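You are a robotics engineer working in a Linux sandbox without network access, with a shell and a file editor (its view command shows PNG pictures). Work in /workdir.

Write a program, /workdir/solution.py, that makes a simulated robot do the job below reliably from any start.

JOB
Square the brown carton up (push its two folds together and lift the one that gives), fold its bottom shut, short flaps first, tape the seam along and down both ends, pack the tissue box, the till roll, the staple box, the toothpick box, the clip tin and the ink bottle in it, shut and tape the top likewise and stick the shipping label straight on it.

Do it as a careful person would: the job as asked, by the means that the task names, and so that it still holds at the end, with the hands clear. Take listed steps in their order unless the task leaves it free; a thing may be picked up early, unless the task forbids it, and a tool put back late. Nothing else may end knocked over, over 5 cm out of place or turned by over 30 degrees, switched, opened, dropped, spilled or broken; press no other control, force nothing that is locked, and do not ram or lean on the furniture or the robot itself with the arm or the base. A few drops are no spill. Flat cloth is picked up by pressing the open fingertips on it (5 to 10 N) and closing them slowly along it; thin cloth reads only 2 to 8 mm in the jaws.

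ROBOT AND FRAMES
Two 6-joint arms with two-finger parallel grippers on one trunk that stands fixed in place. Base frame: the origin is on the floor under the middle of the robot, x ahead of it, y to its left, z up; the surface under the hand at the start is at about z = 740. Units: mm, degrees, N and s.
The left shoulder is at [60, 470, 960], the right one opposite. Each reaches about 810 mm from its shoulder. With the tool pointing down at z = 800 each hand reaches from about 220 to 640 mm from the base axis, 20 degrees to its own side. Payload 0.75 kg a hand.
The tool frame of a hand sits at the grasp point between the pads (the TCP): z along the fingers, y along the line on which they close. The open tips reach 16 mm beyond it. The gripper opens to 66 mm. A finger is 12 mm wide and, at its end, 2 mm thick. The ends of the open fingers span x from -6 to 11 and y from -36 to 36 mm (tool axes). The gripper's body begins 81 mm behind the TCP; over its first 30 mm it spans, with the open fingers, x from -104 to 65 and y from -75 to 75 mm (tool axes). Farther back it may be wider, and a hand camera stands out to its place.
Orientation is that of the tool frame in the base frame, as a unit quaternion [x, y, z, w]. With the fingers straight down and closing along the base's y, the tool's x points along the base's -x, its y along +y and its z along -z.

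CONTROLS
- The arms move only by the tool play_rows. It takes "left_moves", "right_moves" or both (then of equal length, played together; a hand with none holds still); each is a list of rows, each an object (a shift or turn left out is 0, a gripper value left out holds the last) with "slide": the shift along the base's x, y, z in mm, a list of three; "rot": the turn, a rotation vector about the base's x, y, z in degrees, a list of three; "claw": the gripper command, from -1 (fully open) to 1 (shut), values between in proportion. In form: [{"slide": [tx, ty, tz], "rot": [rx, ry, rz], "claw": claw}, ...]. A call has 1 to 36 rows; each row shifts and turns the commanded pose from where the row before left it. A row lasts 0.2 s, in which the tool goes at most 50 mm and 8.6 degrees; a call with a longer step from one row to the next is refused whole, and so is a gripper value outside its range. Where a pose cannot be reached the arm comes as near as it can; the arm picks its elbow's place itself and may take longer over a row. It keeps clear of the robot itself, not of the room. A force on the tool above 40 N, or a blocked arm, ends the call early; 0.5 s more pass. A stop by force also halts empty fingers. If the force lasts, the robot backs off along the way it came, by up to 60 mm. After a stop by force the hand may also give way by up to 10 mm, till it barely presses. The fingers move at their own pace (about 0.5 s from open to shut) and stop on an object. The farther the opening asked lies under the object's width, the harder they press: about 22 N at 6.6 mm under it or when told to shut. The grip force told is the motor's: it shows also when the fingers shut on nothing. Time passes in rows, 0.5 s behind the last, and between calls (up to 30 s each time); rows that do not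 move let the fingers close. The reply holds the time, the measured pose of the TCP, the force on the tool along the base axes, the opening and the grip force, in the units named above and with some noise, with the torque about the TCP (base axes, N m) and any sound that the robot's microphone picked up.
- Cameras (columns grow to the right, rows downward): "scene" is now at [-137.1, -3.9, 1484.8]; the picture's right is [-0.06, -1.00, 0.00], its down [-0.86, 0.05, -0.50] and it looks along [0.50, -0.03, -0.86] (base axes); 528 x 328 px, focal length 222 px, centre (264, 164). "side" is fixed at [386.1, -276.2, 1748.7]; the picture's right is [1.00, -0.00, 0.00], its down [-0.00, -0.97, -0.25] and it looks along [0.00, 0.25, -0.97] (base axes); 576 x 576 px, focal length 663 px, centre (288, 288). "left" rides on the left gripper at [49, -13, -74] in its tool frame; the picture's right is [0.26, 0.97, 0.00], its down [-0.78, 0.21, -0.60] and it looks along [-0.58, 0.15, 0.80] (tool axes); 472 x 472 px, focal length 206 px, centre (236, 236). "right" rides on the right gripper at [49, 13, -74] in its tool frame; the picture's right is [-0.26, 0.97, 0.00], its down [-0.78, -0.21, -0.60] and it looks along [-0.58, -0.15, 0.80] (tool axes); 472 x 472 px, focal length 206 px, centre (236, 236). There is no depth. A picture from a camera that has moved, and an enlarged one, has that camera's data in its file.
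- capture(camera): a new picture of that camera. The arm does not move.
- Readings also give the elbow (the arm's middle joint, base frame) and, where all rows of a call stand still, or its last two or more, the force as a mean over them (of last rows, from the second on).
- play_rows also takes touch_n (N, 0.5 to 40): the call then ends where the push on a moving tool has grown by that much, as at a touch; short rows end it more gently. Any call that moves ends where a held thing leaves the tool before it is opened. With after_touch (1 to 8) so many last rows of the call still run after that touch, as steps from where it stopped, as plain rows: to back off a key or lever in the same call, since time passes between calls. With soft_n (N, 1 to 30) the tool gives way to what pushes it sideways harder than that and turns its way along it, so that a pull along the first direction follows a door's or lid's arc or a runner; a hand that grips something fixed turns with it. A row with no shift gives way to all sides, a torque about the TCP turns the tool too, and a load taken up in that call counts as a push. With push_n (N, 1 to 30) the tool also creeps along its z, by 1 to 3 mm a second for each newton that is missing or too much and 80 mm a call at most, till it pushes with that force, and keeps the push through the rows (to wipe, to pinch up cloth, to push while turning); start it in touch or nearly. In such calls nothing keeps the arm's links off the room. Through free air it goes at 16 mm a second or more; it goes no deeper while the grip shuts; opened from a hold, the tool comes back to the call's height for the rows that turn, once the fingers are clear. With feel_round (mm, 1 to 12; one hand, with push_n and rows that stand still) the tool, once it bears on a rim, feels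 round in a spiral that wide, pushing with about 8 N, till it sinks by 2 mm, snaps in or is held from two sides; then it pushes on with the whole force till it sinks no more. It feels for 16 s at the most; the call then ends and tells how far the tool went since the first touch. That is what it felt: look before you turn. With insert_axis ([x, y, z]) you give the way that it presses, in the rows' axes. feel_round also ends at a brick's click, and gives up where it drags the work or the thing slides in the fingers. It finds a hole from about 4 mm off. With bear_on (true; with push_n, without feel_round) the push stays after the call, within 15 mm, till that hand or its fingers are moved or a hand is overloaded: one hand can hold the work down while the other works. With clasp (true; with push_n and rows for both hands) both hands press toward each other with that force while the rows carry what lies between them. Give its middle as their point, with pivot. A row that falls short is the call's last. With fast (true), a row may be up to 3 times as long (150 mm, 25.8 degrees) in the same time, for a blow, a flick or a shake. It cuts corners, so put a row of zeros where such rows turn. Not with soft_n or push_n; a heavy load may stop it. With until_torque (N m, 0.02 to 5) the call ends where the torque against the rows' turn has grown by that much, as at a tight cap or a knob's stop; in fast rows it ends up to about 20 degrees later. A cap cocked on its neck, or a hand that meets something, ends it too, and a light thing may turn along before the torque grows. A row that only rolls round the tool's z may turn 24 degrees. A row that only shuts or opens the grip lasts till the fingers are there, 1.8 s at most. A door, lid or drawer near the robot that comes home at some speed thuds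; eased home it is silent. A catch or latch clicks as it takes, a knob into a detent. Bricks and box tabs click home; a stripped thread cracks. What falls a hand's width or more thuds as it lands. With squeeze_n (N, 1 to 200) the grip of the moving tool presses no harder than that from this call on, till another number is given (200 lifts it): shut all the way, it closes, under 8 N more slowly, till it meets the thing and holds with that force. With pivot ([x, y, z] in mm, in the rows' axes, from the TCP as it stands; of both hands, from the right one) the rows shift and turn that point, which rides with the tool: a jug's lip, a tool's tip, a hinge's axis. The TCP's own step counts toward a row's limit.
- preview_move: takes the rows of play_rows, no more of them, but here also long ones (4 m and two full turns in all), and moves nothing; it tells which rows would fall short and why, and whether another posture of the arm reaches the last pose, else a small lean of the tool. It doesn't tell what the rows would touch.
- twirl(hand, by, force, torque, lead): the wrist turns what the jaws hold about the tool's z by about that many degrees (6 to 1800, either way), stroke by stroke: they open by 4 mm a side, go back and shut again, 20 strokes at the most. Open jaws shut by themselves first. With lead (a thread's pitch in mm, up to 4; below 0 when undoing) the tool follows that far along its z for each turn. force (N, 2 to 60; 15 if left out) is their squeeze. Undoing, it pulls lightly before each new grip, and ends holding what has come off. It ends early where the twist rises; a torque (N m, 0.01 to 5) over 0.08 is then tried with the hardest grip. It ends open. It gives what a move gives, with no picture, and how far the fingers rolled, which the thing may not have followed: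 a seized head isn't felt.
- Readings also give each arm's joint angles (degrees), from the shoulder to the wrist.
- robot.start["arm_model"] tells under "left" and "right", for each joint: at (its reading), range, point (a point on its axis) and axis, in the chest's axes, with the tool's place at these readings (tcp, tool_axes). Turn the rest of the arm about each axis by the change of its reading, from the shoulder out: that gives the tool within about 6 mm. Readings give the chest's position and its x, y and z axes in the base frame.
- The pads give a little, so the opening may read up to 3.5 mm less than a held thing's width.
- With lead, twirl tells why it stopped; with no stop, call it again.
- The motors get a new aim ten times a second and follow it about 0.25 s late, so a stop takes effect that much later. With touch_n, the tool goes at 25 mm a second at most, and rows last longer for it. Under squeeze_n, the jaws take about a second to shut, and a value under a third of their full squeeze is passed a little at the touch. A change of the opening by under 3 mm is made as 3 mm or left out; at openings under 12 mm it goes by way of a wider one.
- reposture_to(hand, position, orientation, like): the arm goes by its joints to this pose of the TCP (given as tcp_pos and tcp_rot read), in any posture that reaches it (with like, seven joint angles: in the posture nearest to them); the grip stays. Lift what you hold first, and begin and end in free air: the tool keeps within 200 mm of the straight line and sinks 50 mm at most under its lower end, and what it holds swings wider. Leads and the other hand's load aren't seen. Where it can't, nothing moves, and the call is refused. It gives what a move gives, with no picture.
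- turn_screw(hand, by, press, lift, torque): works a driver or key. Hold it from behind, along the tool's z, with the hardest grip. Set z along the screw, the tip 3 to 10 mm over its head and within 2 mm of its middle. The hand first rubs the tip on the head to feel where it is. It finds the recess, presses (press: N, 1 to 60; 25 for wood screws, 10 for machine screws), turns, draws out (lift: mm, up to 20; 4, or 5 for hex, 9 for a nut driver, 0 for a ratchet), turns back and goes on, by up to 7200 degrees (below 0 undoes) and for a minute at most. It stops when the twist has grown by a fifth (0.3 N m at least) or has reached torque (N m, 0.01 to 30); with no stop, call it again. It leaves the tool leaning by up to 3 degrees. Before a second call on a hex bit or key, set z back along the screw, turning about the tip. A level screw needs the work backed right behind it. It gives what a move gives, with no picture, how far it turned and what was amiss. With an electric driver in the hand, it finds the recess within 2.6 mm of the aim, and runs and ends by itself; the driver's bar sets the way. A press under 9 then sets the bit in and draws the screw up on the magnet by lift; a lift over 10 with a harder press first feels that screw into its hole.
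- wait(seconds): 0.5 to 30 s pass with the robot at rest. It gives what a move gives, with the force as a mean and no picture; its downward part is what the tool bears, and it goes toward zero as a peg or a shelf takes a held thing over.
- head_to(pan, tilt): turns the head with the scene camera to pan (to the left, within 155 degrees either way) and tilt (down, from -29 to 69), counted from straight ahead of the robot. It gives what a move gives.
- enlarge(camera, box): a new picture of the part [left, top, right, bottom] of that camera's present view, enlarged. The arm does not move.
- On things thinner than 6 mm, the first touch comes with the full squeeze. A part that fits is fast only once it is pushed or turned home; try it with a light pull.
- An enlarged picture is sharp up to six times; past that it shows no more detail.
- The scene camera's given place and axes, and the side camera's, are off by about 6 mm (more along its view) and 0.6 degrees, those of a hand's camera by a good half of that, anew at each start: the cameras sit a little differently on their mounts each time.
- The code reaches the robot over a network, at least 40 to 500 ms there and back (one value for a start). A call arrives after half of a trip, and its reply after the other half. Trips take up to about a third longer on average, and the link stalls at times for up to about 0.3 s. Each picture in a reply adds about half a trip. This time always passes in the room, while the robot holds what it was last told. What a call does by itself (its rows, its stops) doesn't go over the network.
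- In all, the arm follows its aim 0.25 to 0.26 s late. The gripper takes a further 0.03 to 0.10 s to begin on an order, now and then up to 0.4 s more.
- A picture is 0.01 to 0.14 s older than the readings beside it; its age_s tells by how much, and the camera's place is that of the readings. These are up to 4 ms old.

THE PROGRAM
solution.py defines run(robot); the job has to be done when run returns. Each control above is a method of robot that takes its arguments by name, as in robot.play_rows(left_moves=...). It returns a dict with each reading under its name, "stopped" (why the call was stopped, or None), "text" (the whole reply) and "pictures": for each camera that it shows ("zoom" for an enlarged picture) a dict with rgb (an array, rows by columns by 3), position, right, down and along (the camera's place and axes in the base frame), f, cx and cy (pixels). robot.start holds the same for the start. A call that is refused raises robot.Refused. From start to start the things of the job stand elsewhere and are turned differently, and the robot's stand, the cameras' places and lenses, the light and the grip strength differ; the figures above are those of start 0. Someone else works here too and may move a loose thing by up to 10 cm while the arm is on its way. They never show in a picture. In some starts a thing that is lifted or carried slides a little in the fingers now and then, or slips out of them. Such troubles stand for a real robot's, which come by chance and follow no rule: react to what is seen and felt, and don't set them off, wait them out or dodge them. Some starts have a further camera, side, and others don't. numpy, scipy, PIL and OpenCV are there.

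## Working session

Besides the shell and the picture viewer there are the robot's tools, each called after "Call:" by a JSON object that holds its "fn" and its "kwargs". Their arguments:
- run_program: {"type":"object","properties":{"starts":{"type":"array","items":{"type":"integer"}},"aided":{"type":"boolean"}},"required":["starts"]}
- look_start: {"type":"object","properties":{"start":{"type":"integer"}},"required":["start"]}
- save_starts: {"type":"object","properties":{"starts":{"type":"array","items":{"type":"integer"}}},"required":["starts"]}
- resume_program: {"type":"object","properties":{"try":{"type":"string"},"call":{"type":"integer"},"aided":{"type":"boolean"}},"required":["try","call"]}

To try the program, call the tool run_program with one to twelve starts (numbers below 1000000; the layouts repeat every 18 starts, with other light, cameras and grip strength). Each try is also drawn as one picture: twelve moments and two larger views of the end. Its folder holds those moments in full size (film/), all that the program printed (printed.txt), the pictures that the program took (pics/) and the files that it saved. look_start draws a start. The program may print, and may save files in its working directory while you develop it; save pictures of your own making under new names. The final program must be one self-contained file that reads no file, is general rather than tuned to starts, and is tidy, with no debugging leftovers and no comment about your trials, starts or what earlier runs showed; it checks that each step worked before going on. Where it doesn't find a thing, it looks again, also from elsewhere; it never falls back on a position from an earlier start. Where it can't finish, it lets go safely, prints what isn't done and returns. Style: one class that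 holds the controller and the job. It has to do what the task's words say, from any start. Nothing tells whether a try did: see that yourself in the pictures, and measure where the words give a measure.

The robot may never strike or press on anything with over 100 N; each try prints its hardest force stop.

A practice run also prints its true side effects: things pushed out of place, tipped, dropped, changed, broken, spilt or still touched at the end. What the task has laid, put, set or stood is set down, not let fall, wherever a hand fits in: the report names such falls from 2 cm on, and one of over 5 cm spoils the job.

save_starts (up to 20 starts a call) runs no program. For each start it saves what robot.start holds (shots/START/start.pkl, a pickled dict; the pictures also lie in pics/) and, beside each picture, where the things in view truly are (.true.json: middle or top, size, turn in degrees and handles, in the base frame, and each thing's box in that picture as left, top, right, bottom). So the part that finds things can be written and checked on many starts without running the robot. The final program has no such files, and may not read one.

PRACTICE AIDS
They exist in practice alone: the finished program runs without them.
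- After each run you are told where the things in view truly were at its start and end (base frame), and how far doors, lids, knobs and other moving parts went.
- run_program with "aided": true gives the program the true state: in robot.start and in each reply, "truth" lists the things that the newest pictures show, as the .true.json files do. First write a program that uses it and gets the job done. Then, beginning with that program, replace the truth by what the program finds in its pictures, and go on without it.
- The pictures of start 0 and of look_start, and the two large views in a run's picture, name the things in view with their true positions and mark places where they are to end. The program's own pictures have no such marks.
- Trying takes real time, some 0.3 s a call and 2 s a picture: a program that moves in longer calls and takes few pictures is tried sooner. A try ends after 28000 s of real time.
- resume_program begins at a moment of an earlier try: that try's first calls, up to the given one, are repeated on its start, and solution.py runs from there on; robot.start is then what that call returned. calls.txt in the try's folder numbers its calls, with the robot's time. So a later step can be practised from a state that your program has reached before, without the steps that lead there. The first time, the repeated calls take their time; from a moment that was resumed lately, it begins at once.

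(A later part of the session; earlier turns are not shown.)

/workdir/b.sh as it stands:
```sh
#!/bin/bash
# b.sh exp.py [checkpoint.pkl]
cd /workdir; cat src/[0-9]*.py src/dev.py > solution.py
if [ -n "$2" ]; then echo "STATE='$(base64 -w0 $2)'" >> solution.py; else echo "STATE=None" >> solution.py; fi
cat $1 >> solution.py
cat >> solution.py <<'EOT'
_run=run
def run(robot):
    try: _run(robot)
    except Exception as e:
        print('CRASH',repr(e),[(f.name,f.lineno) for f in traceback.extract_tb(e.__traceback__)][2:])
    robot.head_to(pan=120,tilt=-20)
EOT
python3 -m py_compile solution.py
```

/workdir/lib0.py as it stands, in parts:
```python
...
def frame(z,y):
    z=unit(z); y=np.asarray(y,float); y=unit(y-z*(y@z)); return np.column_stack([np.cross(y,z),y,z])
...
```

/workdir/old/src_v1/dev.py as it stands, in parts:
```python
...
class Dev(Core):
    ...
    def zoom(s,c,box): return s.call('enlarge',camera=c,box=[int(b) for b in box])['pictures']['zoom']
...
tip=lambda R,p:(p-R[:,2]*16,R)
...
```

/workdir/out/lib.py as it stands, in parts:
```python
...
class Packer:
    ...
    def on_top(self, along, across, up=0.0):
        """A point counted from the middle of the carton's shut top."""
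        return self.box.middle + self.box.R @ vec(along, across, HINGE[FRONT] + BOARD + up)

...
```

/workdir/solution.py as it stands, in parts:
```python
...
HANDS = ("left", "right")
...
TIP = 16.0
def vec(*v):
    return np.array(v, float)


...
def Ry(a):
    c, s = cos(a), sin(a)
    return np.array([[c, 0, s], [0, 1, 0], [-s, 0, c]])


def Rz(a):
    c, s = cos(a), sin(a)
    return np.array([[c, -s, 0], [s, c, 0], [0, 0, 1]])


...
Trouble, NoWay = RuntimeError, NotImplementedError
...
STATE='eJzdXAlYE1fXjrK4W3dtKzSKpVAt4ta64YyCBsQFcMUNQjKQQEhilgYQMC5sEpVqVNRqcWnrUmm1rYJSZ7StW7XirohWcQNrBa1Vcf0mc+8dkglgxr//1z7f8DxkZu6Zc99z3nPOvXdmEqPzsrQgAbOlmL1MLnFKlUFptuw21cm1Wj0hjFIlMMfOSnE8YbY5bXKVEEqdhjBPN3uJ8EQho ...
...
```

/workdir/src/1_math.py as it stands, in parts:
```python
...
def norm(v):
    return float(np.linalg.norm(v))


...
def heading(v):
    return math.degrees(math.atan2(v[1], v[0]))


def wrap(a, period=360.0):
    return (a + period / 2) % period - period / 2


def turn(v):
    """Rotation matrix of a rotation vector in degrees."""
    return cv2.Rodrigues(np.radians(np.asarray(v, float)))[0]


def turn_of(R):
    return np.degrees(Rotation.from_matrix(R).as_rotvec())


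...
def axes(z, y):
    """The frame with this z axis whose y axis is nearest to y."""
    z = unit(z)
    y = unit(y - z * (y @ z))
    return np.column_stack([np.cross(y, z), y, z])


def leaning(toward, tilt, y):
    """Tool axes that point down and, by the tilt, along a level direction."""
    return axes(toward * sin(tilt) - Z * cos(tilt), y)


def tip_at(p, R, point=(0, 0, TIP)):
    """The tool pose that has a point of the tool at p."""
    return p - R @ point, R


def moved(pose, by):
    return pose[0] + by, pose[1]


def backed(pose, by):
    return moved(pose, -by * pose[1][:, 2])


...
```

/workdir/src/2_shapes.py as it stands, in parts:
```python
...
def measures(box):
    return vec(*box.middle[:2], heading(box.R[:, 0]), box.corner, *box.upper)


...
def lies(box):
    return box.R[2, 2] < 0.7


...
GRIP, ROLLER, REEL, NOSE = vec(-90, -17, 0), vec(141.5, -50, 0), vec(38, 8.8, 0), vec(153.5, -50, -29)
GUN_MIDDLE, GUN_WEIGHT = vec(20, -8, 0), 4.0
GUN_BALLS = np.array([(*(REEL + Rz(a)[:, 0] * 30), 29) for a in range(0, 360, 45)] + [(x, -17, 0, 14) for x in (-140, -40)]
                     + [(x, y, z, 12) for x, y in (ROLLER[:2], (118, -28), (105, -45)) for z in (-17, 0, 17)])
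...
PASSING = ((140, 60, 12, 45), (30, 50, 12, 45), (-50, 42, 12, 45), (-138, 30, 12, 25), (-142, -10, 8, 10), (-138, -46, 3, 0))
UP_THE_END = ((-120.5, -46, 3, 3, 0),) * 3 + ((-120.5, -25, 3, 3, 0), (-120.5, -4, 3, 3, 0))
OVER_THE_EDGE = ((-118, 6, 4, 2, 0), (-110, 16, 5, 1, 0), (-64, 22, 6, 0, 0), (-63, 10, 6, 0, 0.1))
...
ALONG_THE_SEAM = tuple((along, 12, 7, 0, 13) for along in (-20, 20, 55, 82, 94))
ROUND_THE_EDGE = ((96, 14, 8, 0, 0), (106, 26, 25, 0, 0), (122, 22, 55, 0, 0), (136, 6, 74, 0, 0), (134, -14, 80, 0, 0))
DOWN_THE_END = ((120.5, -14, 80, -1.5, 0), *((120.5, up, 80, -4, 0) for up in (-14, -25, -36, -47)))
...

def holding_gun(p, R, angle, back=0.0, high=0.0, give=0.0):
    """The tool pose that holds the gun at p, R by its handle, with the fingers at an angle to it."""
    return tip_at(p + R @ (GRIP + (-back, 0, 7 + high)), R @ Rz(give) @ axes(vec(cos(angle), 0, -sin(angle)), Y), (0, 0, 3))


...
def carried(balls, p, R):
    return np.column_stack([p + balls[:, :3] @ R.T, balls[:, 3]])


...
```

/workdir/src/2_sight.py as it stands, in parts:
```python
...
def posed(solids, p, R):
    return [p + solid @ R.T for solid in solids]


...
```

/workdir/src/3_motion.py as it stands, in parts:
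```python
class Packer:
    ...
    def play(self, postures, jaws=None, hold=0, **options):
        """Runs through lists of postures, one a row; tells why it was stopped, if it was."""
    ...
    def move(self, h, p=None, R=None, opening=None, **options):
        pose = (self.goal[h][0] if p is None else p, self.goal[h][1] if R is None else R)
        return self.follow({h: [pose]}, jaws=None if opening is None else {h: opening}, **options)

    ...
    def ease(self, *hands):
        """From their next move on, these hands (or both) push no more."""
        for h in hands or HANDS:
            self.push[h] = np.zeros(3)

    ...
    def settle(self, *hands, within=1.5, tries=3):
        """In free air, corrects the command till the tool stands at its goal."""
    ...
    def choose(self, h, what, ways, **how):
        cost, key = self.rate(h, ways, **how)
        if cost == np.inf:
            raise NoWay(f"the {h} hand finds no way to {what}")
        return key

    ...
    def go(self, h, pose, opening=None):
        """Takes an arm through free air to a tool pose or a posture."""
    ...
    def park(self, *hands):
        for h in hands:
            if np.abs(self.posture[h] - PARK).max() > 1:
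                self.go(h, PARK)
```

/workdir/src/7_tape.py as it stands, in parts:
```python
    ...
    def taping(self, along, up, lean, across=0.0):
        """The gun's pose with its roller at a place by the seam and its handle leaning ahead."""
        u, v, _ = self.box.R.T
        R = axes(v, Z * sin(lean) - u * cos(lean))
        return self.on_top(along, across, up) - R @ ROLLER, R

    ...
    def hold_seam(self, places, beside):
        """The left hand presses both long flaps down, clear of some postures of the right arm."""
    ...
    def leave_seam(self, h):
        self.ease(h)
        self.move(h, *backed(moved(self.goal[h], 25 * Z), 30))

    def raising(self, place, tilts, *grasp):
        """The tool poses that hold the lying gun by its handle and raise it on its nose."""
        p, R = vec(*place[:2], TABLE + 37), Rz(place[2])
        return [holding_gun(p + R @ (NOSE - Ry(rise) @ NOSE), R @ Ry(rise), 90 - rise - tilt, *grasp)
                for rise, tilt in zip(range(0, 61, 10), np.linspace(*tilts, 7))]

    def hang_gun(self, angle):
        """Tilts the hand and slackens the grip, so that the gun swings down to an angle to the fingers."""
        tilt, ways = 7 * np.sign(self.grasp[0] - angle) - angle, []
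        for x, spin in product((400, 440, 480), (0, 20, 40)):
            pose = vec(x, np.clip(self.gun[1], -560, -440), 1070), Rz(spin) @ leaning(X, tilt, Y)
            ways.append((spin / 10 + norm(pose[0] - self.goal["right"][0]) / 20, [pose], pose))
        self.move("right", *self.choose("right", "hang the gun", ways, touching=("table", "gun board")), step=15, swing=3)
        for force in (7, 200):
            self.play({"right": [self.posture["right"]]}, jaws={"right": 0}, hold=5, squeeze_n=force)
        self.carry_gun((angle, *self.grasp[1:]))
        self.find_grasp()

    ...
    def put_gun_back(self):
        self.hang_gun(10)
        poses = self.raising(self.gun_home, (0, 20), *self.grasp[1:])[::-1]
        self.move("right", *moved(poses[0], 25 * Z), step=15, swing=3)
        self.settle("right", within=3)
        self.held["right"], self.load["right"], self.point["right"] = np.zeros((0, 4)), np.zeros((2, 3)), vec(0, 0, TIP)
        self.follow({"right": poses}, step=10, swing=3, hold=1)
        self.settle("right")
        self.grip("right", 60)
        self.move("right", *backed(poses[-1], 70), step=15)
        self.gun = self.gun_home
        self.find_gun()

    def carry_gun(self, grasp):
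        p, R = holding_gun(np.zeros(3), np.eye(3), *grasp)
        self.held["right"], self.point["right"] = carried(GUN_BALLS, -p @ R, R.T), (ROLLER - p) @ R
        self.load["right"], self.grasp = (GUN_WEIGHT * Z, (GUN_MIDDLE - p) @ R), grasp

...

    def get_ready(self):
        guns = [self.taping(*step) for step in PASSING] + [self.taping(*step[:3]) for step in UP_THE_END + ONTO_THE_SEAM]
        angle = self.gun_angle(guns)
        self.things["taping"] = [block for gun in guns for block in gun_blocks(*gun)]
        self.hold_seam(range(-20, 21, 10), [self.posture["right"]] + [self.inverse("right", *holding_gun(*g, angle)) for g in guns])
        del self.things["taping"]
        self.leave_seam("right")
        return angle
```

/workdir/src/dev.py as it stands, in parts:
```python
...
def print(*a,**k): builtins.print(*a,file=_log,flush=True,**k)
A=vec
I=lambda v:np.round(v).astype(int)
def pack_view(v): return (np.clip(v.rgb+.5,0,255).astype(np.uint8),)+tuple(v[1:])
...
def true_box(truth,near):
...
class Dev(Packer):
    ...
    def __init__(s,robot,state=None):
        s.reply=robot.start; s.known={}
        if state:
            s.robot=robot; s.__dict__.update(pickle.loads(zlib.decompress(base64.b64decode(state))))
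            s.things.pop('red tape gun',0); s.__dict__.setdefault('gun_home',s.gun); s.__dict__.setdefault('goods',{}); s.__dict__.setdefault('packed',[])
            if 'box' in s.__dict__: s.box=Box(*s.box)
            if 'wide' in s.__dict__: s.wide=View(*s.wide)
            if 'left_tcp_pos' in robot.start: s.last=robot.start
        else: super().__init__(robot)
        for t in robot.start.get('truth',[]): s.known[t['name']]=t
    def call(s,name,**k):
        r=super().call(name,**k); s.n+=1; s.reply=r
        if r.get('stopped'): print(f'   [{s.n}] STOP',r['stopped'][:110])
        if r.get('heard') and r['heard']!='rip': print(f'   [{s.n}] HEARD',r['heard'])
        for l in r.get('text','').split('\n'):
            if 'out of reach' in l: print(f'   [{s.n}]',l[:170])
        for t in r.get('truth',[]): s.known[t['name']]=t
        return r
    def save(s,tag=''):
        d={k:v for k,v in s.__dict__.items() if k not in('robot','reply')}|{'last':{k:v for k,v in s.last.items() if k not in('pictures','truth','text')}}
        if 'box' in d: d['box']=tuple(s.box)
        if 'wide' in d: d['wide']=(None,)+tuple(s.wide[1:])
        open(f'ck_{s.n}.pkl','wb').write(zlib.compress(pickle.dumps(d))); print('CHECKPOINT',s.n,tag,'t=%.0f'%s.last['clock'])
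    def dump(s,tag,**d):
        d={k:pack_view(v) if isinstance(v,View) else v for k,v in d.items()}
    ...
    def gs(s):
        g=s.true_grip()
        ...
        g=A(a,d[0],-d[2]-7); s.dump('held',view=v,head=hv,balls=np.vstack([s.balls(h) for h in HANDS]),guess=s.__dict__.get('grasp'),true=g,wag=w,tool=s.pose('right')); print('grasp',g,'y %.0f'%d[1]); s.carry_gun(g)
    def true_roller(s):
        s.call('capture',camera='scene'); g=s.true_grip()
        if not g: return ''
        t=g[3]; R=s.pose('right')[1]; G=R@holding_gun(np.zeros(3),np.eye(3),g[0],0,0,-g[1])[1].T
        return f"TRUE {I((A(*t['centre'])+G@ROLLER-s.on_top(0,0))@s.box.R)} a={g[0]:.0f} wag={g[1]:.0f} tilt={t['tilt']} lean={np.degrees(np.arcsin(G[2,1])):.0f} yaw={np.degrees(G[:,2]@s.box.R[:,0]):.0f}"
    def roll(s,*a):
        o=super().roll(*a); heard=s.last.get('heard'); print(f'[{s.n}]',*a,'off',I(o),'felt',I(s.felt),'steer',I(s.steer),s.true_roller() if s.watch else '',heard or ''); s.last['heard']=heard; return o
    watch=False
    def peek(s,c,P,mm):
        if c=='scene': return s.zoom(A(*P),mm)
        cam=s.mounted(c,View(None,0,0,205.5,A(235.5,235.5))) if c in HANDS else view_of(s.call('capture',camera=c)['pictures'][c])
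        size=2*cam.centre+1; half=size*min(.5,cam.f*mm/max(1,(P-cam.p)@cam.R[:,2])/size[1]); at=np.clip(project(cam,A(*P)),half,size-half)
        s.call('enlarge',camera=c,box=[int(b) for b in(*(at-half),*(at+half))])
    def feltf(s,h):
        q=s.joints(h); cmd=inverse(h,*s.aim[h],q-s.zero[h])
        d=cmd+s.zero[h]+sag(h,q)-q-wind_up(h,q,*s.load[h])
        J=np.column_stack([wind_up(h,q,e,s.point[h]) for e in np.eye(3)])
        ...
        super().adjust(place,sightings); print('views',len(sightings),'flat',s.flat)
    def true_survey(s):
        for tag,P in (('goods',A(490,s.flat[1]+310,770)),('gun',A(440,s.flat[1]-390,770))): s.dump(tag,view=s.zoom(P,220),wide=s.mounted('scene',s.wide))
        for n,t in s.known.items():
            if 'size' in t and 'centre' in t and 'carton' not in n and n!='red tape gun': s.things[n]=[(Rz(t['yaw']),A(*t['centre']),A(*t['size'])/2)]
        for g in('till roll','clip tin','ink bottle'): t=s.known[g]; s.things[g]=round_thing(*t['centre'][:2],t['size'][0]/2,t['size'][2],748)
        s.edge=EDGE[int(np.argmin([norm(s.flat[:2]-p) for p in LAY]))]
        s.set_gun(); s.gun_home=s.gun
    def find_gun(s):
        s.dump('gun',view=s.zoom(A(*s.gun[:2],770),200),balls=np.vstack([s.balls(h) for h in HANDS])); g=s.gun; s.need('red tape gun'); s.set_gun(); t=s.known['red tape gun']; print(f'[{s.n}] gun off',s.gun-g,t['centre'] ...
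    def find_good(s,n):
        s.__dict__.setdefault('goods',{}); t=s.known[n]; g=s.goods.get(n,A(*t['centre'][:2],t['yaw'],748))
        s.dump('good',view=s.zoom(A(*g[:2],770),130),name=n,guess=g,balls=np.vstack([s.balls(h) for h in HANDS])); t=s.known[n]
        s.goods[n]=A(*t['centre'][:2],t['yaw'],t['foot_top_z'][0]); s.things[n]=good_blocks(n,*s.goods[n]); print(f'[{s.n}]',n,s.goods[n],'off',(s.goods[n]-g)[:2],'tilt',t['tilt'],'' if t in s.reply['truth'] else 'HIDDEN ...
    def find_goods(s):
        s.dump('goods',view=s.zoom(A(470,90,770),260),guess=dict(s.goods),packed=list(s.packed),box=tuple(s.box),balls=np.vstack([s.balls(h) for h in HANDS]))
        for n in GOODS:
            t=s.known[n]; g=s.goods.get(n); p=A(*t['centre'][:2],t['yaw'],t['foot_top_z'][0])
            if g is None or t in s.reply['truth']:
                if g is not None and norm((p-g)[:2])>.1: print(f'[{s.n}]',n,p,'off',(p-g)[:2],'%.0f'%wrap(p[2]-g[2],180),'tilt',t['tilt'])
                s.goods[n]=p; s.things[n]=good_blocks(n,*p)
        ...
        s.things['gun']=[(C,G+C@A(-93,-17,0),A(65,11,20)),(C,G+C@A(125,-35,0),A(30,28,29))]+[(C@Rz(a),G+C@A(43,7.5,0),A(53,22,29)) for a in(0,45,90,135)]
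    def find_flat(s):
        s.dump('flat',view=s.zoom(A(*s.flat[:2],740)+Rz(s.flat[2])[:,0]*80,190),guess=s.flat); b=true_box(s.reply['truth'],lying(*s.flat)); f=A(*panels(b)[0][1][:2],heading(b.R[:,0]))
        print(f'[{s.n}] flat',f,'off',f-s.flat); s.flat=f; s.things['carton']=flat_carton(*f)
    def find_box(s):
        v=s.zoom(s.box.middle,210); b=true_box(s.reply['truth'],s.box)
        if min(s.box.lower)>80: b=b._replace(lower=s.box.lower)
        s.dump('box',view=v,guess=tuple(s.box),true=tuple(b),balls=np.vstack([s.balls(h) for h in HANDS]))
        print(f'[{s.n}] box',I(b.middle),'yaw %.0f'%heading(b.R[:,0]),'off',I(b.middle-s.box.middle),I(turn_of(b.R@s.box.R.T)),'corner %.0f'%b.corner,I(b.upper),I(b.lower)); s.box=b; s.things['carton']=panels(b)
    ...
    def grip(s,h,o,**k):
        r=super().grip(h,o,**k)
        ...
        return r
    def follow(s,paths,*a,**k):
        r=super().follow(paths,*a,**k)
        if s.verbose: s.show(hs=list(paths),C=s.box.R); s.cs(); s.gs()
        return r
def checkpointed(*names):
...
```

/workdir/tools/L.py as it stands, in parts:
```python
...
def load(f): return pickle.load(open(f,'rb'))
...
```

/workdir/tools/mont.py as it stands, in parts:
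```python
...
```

```bash
cd /workdir && python3 - <<'EOF'
s=open('src/7_tape.py').read()
i=s.index('    def hang_gun'); j=s.index('    def get_ready')
s=s[:i]+'''    def carry_gun(self, p, R):
        """Takes the tool to have this pose in the gun's axes."""
        self.held["right"], self.point["right"] = carried(GUN_BALLS, -p @ R, R.T), (ROLLER - p) @ R
        self.load["right"], self.grasp = (GUN_WEIGHT * Z, (GUN_MIDDLE - p) @ R), (p, R)

    def holding(self, p, G, give=0.0):
        """The tool pose that has the held gun at p, G, if it gives by some degrees in the jaws."""
        return p + G @ (GRIP + Rz(give) @ (self.grasp[0] - GRIP)), G @ Rz(give) @ self.grasp[1]

    def find_grasp(self):
        """Looks how the gun sits in the hand."""
        tcp, R = self.pose("right")

        def gun(x):
            G = R @ self.grasp[1].T @ turn(x[3:])
            return tcp + R @ self.grasp[1].T @ (GRIP - self.grasp[0]) + x[:3] - G @ GRIP, G

        view = self.zoom(gun(np.zeros(6))[0], 150)
        for swings in ((0,), range(-40, 41, 10)):
            guesses = [(0, 0, 0, 0, swing, wag) for swing in swings for wag in (-4, 0, 4)]
            quality, x = self.locate("tape gun", view, lambda x: posed(GUN, *gun(x)), guesses, (3, 3, 3, 2, 3, 2))
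            if quality > 0.45:
                p, G = gun(x)
                return self.carry_gun((tcp - p) @ G, G.T @ R)
        raise Trouble("the tape gun is not in the hand")

    def hang_gun(self, angle):
        """Tilts the hand and slackens the grip, so that the gun swings down to an angle to the fingers."""
        pinch, now = self.grasp[0] + 3 * self.grasp[1][:, 2], -heading(self.grasp[1][::2, 2])
        tilt, ways = 4 * np.sign(now - angle) - angle, []
        for x, spin in product((400, 440, 480), (0, 20, 40)):
            pose = vec(x, np.clip(self.gun[1], -560, -440), 1070), Rz(spin) @ leaning(X, tilt, Y)
            ways.append((spin / 10 + norm(pose[0] - self.goal["right"][0]) / 20, [pose], pose))
        self.move("right", *self.choose("right", "hang the gun", ways, touching=("table", "gun board")), step=15, swing=3)
        for force in (7, 200):
            self.play({"right": [self.posture["right"]]}, jaws={"right": 0}, hold=5, squeeze_n=force)
        self.carry_gun(*tip_at(pinch, Ry(angle - now) @ self.grasp[1], (0, 0, 3)))
        self.find_grasp()

    def take_gun(self, angle):
        ways = []
        for tilts in product((0, 10, 20), (15, 30)):
            poses = self.raising(self.gun, tilts)
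            poses.append(moved(poses[-1], (-30, 0, 70)))
            ways.append((sum(tilts) / 5, poses, poses))
        poses = self.choose("right", "the tape gun", ways, opening=60, touching=("tape gun", "table", "gun board"))
        self.go("right", backed(poses[0], 50), 60)
        self.settle("right", within=3)
        self.move("right", *poses[0], step=12)
        self.settle("right")
        if not 17 < self.grip("right", 0) < 26:
            return False
        del self.things["tape gun"]
        self.carry_gun(*holding_gun(np.zeros(3), np.eye(3), 15))
        self.follow({"right": poses[1:]}, step=14)
        self.hang_gun(angle)
        return True

    def put_gun_back(self):
        self.hang_gun(10)
        ahead, _, high = self.grasp[0] + 3 * self.grasp[1][:, 2] - GRIP
        poses = self.raising(self.gun_home, (0, 20), -ahead, high - 7)[::-1]
        self.move("right", *moved(poses[0], 25 * Z), step=15, swing=3)
        self.settle("right", within=3)
        self.held["right"], self.load["right"], self.point["right"] = np.zeros((0, 4)), np.zeros((2, 3)), vec(0, 0, TIP)
        self.follow({"right": poses}, step=10, swing=3, hold=1)
        self.settle("right")
        self.grip("right", 60)
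        self.move("right", *backed(poses[-1], 70), step=15)
        self.find_gun()

    def roll(self, along, up, lean, ahead, down):
        """Rolls the gun to a place, pushing ahead or down, and looks where it has got to; tells what was heard."""
        push, (p, G) = vec(ahead, 0, -down), self.taping(along, up, lean)
        twist = np.cross(ROLLER - GRIP, (self.box.R @ push - self.push["right"]) @ G)[2]
        self.push["right"] = self.box.R @ push
        pose = self.holding(p + self.box.R @ (self.felt * (push != 0) + self.steer), G, twist / 400)
        if self.move("right", *pose, step=5, swing=1.2):
            raise Trouble("the tape gun was stopped")
        heard = str(self.last.get("heard"))
        behind = (pose[0] + pose[1] @ self.point["right"] - self.tip("right")) @ self.box.R - self.steer
        self.steer = np.clip(self.steer + 0.6 * behind, -15, 15) * (push == 0)
        self.find_grasp()
        self.felt = np.clip((self.tip("right") - self.on_top(along, 0, up)) @ self.box.R, -8, 8) * (push != 0)
        return heard

    def start_tape(self):
        """Rolls the tape up the left end and onto the seam."""
        self.go("right", self.holding(*self.taping(*PASSING[0])))
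        for steps in (PASSING[1:4], PASSING[4:]):
            self.settle("right", within=2)
            self.find_grasp()
            self.follow({"right": [self.holding(*self.taping(*step)) for step in steps]}, step=18)
        self.settle("right", within=1)
        self.find_grasp()
        self.felt, self.steer = np.zeros(3), np.zeros(3)
        for step in UP_THE_END + OVER_THE_EDGE + ONTO_THE_SEAM:
            self.roll(*step)

    def tape_seam(self):
        self.start_tape()
        self.ease("left")
        self.follow({"left": [moved(self.goal["left"], self.box.R @ by) for by in ((0, -15, 45), (0, -100, 45), (-220, -100, 45))]})
        for step in ALONG_THE_SEAM:
            self.roll(*step)
        self.hold_seam((-70,), [self.posture["right"]])
        self.end_tape()

    def end_tape(self):
        """Rolls the tape down the right end and cuts it."""
        for step in ROUND_THE_EDGE + DOWN_THE_END:
            self.roll(*step)
        for lean in (65, 52, 45, 38, 31, 25):
            if self.roll(*DOWN_THE_END[-1][:2], lean, -3, 0).endswith("snap"):
                break
        self.ease("right")
        self.follow({"right": [moved(self.goal["right"], self.box.R @ by) for by in ((35, 0, 10), (80, 0, 60))]})

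'''+s[j:]
open('src/7_tape.py','w').write(s)
s=open('src/2_shapes.py').read()
i=s.index('UP_THE_END ='); j=s.index('ROUND_THE_EDGE =')
s=s[:i]+'''UP_THE_END = ((-128, -44, 3, 0, 0), *((-120.5, up, 3, 3, 0) for up in (-44, -44, -44, -24, -4)))
OVER_THE_EDGE = ((-124, -2, 3, 0, 0), (-118, 14, 5, 0, 0), (-90, 18, 7, 0, 0))
ONTO_THE_SEAM = ((-89, 12, 8, 0, 3), (-85, 12, 8, 0, 7), (-70, 12, 8, 0, 7), (-52, 12, 8, 0, 7))
ALONG_THE_SEAM = tuple((along, 12, 8, 0, 7) for along in (-27, -2, 23, 48, 73, 94))
'''+s[j:]
s=s.replace("def holding_gun(p, R, angle, back=0.0, high=0.0, give=0.0):","def holding_gun(p, R, angle, back=0.0, high=0.0):").replace("R @ Rz(give) @ axes","R @ axes")
open('src/2_shapes.py','w').write(s)
# ---- dev
s=open('src/dev.py').read()
def cut(name):
    global s
    i=s.index('    def '+name+'('); j=re.search(r'\n    (def |\w+=)',s[i+5:]).start()+i+6; s=s[:i]+s[j:]
import re
for n in('find_grasp','true_roller','roll','true_survey','find_gun','find_good','find_goods','set_gun','find_flat','find_box','gs'): cut(n)
s=s.replace("; s.gs()","")
s=s.replace('''            if 'box' in s.__dict__''','''            s.__dict__.setdefault('gains',{'scene':A(1.04,.96,1),'left':A(.99,.97,1.04),'right':A(1,.96,1.05)})
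            for a,b in(('gun','tape gun'),('tape gun board','gun board'),('label feeder','label')):
                if a in s.things: s.things[b]=s.things.pop(a)
            s.things.pop('shipping label',0); s.__dict__.setdefault('label',A(577,174,0))
            if len(s.__dict__.get('grasp',''))==3: s.grasp=holding_gun(np.zeros(3),np.eye(3),*s.grasp)
            if 'box' in s.__dict__''',1)
s=s.replace('''    watch=False
''','''    def fresh(s,name): return next((t for t in s.reply.get('truth',[]) if t['name']==name),None)
    def locate(s,name,view,*a,**k):
        r=super().locate(name,view,*a,**k); s.q=r[0]; s.tries+=1; Dev.view=view; return r
    tries=0; q=0; frame=None
    def qs(s): o=f'q={s.q:.2f}'+(f'x{s.tries}' if s.tries>1 else ''); s.tries=0; return o
    def state(s):
        d={k:v for k,v in s.__dict__.items() if k not in('robot','reply')}|{'last':{k:v for k,v in s.last.items() if k not in('pictures','truth','text')}}
        if 'box' in d: d['box']=tuple(s.box)
        if 'wide' in d: d['wide']=(None,)+tuple(s.wide[1:])
        return zlib.compress(pickle.dumps(d))
    def keep(s,tag,st,*a): pickle.dump({'view':pack_view(Dev.view),'state':st,'args':a,'truth':s.reply.get('truth')},open(f'v_{s.n:04d}_{tag}.pkl','wb'))
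    def seek(s,name,near,*a):
        st=s.state()
        try: p=super().seek(name,near,*a)
        finally: s.keep('seek',st,name)
        t=s.fresh({'label':'shipping label','tape gun':'red tape gun'}.get(name,name)); d=norm((p-near[:3])[:2]); q=s.qs()
        if d>3 or 'x' in q: print(f'[{s.n}]',name,I(p),q,'moved %.0f'%d,t and f"err {I(wrap(p-A(*t['centre'][:2],t['yaw']),180))} z {t['foot_top_z'][0]:.0f} tilt {t['tilt']}" or '')
        return p
    def find_box(s,*a):
        st,was=s.state(),s.box
        try: super().find_box(*a)
        finally: s.keep('box',st,*map(tuple,a))
        b=s.box; e=''
        if s.fresh('brown carton') or s.fresh('brown carton back wall'):
            t=true_box(s.reply['truth'],b); s.frame=(t.middle,t.R); e=f'err {I(measures(b)-measures(t))} dz {b.middle[2]-t.middle[2]:.0f}'
        d=I(measures(b)-measures(was))[:4]; q=s.qs()
        if abs(d).max()>1 or 'x' in q or s.q<.5: print(f'[{s.n}] box','L' if lies(b) else 'U',I(measures(b)),q,'off',d,e)
    def rel(s):
        G=s.pose('right')[1]@s.grasp[1].T; pin=s.grasp[0]+3*s.grasp[1][:,2]-GRIP; a=-heading(s.grasp[1][::2,2]); o=f"at {I((s.tip('right')-s.on_top(0,0))@s.box.R)} lean {np.degrees(np.arcsin(G[2,1])):.0f} a={a:.0f} pin {I(pin)} wag {I(turn_of(s.grasp[1]@holding_gun(0*Z,np.eye(3),a)[1].T)[::2])} {s.qs()}"
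        t=s.fresh('red tape gun')
        if t and s.frame: o+=f" TRUE {I((A(*t['centre'])+G@ROLLER-s.frame[0])@s.frame[1]-54*Z)}"
        return o
    rolling=False
    def find_grasp(s):
        st=s.state()
        try: super().find_grasp()
        finally: s.keep('held',st)
        if not s.rolling: print(f'[{s.n}] grasp',s.rel())
    def roll(s,*a):
        s.rolling=True; o=super().roll(*a); s.rolling=False; print(f'[{s.n}]',*a,s.rel(),'st',I(s.steer),o if o!='None' else ''); return o
''')
i=s.index("        d={k:v for k,v in s.__dict__.items()",s.index('def save')); j=s.index("; print('CHECKPOINT'")
s=s[:i]+"        open(f'ck_{s.n}.pkl','wb').write(s.state())"+s[j:]
s=s.replace("if r.get('heard') and r['heard']!='rip':","if r.get('heard') and not s.rolling:")
open('src/dev.py','w').write(s)
EOF
cat > e.py <<'EOF'
def run(robot):
    b=Dev(robot,STATE); b.find_box(); b.find_grasp(); checkpointed('end_tape'); b.tape_seam(); b.leave_seam('left'); b.save(); b.put_gun_back(); b.park(*HANDS); b.find_box(); b.save('taped')
EOF
./b.sh e.py runs/094_start10/ck_585.pkl
```

```text
(no output)
```

Call:
{"fn": "resume_program", "kwargs": {"try": "094_start10", "call": 585, "aided": true}}

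```text
start 10: the program ran to its end; ended at 1268 s after 105 calls; force stops 0; side effects: none; picture: runs/100_start10/film.png
truly, at the start (base frame, mm): tissue box middle [453.0, 236.0, 768.0], turned 7.0 degrees; brown carton inside top [436.0, -119.0, 823.0], turned -101.0 degrees; till roll middle [473.0, 81.0, 776.0], turned -83.0 degrees; staple box middle [357.0, 224.0, 761.0], turned 7.0 degrees; toothpick box middle [377.0, 69.0, 763.0], turned 7.0 degrees; clip tin middle [367.0, 146.0, 762.0], turned -83.0 degrees; ink bottle middle [463.0, 159.0, 779.0], turned -83.0 degrees; shipping label middle [577.0, 173.0, 823.0], turned -83.0 degrees; brown carton left bottom flap middle [399.0, -86.0, 748.0], turned to 0.0 degrees (shut 90.0, open 0.0); brown carton front bottom flap middle [390.0, -110.0, 742.0], turned to 0.0 degrees (shut 90.0, open 0.0); goods board middle [498.0, 163.0, 744.0], turned -83.0 degrees; brown carton left wall middle [485.0, -103.0, 748.0], turned to 2.0 degrees (shut 90.0, open 0.0); brown carton back bottom flap middle [359.0, -267.0, 751.0], turned to 0.0 degrees (shut 90.0, open 0.0); brown carton back wall middle [449.0, -285.0, 751.0], turned to 178.0 degrees (shut 90.0, open 0.0); label feeder middle [603.0, 176.0, 785.0], turned -83.0 degrees; brown carton left top flap middle [570.0, -120.0, 748.0], turned to 0.0 degrees (shut 90.0, open 0.0)
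truly, at the end (base frame, mm): brown carton middle [459.0, -177.0, 792.0], turned -95.0 degrees; shipping label middle [577.0, 174.0, 823.0], turned -83.0 degrees; red tape gun middle [429.0, -471.0, 777.0], turned -11.0 degrees; tape gun board middle [441.0, -483.0, 744.0], turned -99.0 degrees; brown carton right wall middle [368.0, -274.0, 792.0], turned to 91.1 degrees (shut 90.0, open 0.0); brown carton right top flap middle [373.0, -234.0, 839.0], turned to 90.0 degrees (shut 90.0, open 0.0); brown carton back top flap middle [337.0, -162.0, 843.0], turned to 90.3 degrees (shut 90.0, open 0.0); brown carton front top flap middle [419.0, -173.0, 843.0], turned to 90.3 degrees (shut 90.0, open 0.0)
truly, parts that move: brown carton left bottom flap turns from 90 (shut) to 0 (open) degrees: 0 at the start, 0 to 0 on the way, 0 at the end; brown carton front bottom flap turns from 90 (shut) to 0 (open) degrees: 0 at the start, 0 to 0 on the way, 0 at the end; brown carton left wall turns from 90 (shut) to 0 (open) degrees: 2 at the start, 2 to 91.1 on the way, 91.1 at the end; brown carton back bottom flap turns from 90 (shut) to 0 (open) degrees: 0 at the start, 0 to 0 on the way, 0 at the end; brown carton back wall turns from 90 (shut) to 0 (open) degrees: 178 at the start, 88.9 to 178 on the way, 88.9 at the end; brown carton left top flap turns from 90 (shut) to 0 (open) degrees: 0 at the start, 0 to 90 on the way, 90 at the end; brown carton back top flap turns from 90 (shut) to 0 (open) degrees: 90.3 at the start, 90.3 to 90.3 on the way, 90.3 at the end; brown carton front top flap turns from 90 (shut) to 0 (open) degrees: 90.3 at the start, 90.3 to 90.3 on the way, 90.3 at the end
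```

```bash
cd /workdir && R=$(ls -d runs/* | tail -1); tr -s ' ' < $R/log.txt | cut -c1-200; python3 tools/mont.py 3 1 $(ls $R/pics/*zoom.png | sort -V | tail -36 | sed -n '5p;9p;12p;16p;20p;24p;28p;32p;36p')
```

```text
[586] box U [ 385 -177 -97 89 88 89 91 87] q=0.63 off [ 3 -4 -1 0] err [ 3 -4 -1 0 -2 -1 1 -3] dz -0
[587] grasp at [313 133 -28] lean 0 a=-34 pin [-22 4 -2] wag [-2 0] q=0.65 TRUE [313 131 -26]
[589] grasp at [139 46 62] lean 12 a=-33 pin [-21 5 -2] wag [-2 0] q=0.66 TRUE [138 45 63]
[593] grasp at [-138 31 31] lean 12 a=-34 pin [-19 4 -6] wag [-1 0] q=0.64 TRUE [-139 31 32]
[598] grasp at [-140 -5 -50] lean 3 a=-34 pin [-19 4 -7] wag [-2 -1] q=0.62 TRUE [-141 -5 -50]
[600] -128 -44 3 0 0 at [-128 -3 -47] lean 3 a=-34 pin [-19 5 -6] wag [-2 -1] q=0.65 TRUE [-130 -2 -48] st [1 2 2] 
[602] -120.5 -44 3 3 0 at [-122 4 -47] lean 4 a=-34 pin [-20 5 -7] wag [-1 -5] q=0.67 TRUE [-123 4 -48] st [0 0 3] rip
[604] -120.5 -44 3 3 0 at [-122 7 -38] lean 3 a=-33 pin [-21 6 -7] wag [-1 -5] q=0.69 TRUE [-123 7 -38] st [ 0 -2 -1] rip
[606] -120.5 -44 3 3 0 at [-122 6 -41] lean 3 a=-32 pin [-21 5 -7] wag [ 0 -6] q=0.70 TRUE [-123 5 -41] st [ 0 -3 -3] 
[608] -120.5 -24 3 3 0 at [-122 4 -25] lean 3 a=-31 pin [-21 6 -7] wag [ 0 -7] q=0.69 TRUE [-123 3 -25] st [ 0 -3 -3] 
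[610] -120.5 -4 3 3 0 at [-117 4 0] lean 2 a=-31 pin [-21 5 -7] wag [ 0 -6] q=0.63 TRUE [-119 3 1] st [ 0 -4 -5] rip
[612] -124 -2 3 0 0 at [-121 -9 -11] lean 2 a=-31 pin [-22 4 -8] wag [-1 -3] q=0.67 TRUE [-123 -10 -11] st [2 0 0] rip
[614] -118 14 5 0 0 at [-112 0 10] lean 4 a=-31 pin [-23 5 -7] wag [-1 -2] q=0.65 TRUE [-113 -1 11] st [1 1 2] 
[616] -90 18 7 0 0 at [-89 -3 17] lean 7 a=-31 pin [-22 4 -7] wag [-1 -2] q=0.66 TRUE [-90 -4 17] st [1 3 3] 
[618] -89 12 8 0 3 at [-89 -4 9] lean 8 a=-31 pin [-22 5 -7] wag [-1 -2] q=0.69 TRUE [-91 -6 11] st [1 5 0] 
[620] -85 12 8 0 7 at [-89 -3 9] lean 9 a=-31 pin [-23 5 -7] wag [-1 -2] q=0.68 TRUE [-91 -5 10] st [4 8 0] 
[622] -70 12 8 0 7 at [-86 -3 9] lean 11 a=-30 pin [-23 5 -7] wag [-1 -3] q=0.70 TRUE [-88 -5 10] st [12 11 0] rip
[624] -52 12 8 0 7 at [-91 -1 9] lean 16 a=-28 pin [-23 6 -6] wag [-1 -7] q=0.70 TRUE [-93 -2 10] st [15 15 0] rip
 [625] HEARD rip
[627] -27 12 8 0 7 at [-11 10 9] lean 7 a=-26 pin [-23 4 -4] wag [-1 -5] q=0.66 TRUE [-12 9 10] st [11 12 0] rip
[629] -2 12 8 0 7 at [3 9 9] lean 9 a=-25 pin [-23 5 -5] wag [ 0 -4] q=0.65 TRUE [ 2 7 10] st [10 10 0] rip
[631] 23 12 8 0 7 at [28 6 8] lean 8 a=-25 pin [-24 5 -5] wag [ 0 -3] q=0.65 TRUE [27 4 11] st [8 8 0] rip
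[633] 48 12 8 0 7 at [51 3 8] lean 8 a=-23 pin [-24 3 -4] wag [-1 -2] q=0.63 TRUE [50 1 11] st [9 8 0] rip
[635] 73 12 8 0 7 at [73 2 9] lean 10 a=-23 pin [-24 4 -3] wag [ 0 -2] q=0.64 TRUE [72 0 10] st [9 7 0] rip
[637] 94 12 8 0 7 at [94 1 8] lean 9 a=-23 pin [-24 4 -3] wag [-1 -2] q=0.66 TRUE [93 -1 10] st [10 7 0] rip
CHECKPOINT 643 end_tape t=1180
[645] 96 14 8 0 0 at [106 2 11] lean 8 a=-22 pin [-24 3 -3] wag [-1 -2] q=0.64 TRUE [106 -1 13] st [5 7 2] 
[647] 106 26 25 0 0 at [108 6 26] lean 25 a=-22 pin [-24 5 -3] wag [-1 -1] q=0.68 TRUE [107 4 29] st [6 5 1] 
[649] 122 22 55 0 0 at [128 11 19] lean 55 a=-21 pin [-23 8 -4] wag [-1 0] q=0.60 TRUE [125 7 24] st [6 1 0] 
[651] 136 6 74 0 0 at [136 0 7] lean 74 a=-22 pin [-21 8 -4] wag [-1 0] q=0.57 TRUE [132 -3 12] st [7 0 1] 
[653] 134 -14 80 0 0 at [134 -2 -13] lean 80 a=-22 pin [-21 7 -4] wag [-1 0] q=0.57 TRUE [132 -4 -8] st [7 0 1] 
[655] 120.5 -14 80 -1.5 0 at [120 -3 -10] lean 81 a=-22 pin [-22 7 -4] wag [ 0 -1] q=0.58 TRUE [118 -5 -6] st [0 2 1] 
[657] 120.5 -14 80 -4 0 at [120 3 -27] lean 76 a=-21 pin [-21 6 -4] wag [-2 3] q=0.57 TRUE [118 1 -23] st [0 2 0] rip
[659] 120.5 -25 80 -4 0 at [122 7 -37] lean 77 a=-20 pin [-20 6 -4] wag [-2 5] q=0.55 TRUE [119 4 -32] st [0 0 2] 
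[661] 120.5 -36 80 -4 0 at [119 1 -36] lean 80 a=-21 pin [-21 6 -4] wag [-2 5] q=0.58 TRUE [117 -1 -32] st [ 0 -2 3] 
[663] 120.5 -47 80 -4 0 at [119 -2 -44] lean 80 a=-21 pin [-22 7 -4] wag [-2 4] q=0.56 TRUE [117 -4 -40] st [ 0 -1 2] rip
[665] 120.5 -47 65 -3 0 at [119 2 -49] lean 64 a=-20 pin [-22 7 -4] wag [-3 5] q=0.56 TRUE [116 0 -45] st [ 0 -1 1] 
[667] 120.5 -47 52 -3 0 at [121 6 -50] lean 51 a=-19 pin [-23 7 -4] wag [-2 6] q=0.61 TRUE [118 2 -45] st [ 0 -2 1] 
[669] 120.5 -47 45 -3 0 at [122 5 -47] lean 45 a=-19 pin [-23 6 -4] wag [-2 7] q=0.63 TRUE [120 1 -43] st [ 0 -4 0] 
[671] 120.5 -47 38 -3 0 at [123 5 -45] lean 39 a=-19 pin [-23 4 -2] wag [-2 7] q=0.64 TRUE [121 2 -41] st [ 0 -7 -1] snap
CHECKPOINT 673 t=1228
[677] grasp at [324 77 -39] lean -0 a=22 pin [-27 4 5] wag [-1 0] q=0.63 TRUE [325 73 -37]
[686] tape gun [ 428 -473 -12] q=0.55 moved 7 err [-1 -2 -1] z 748 tilt 0
[689] box U [ 381 -172 -96 89 86 90 91 88] q=0.56 off [-4 6 1 0] err [ 3 -4 -1 0 -4 0 1 -2] dz -0
CHECKPOINT 689 taped t=1264
```

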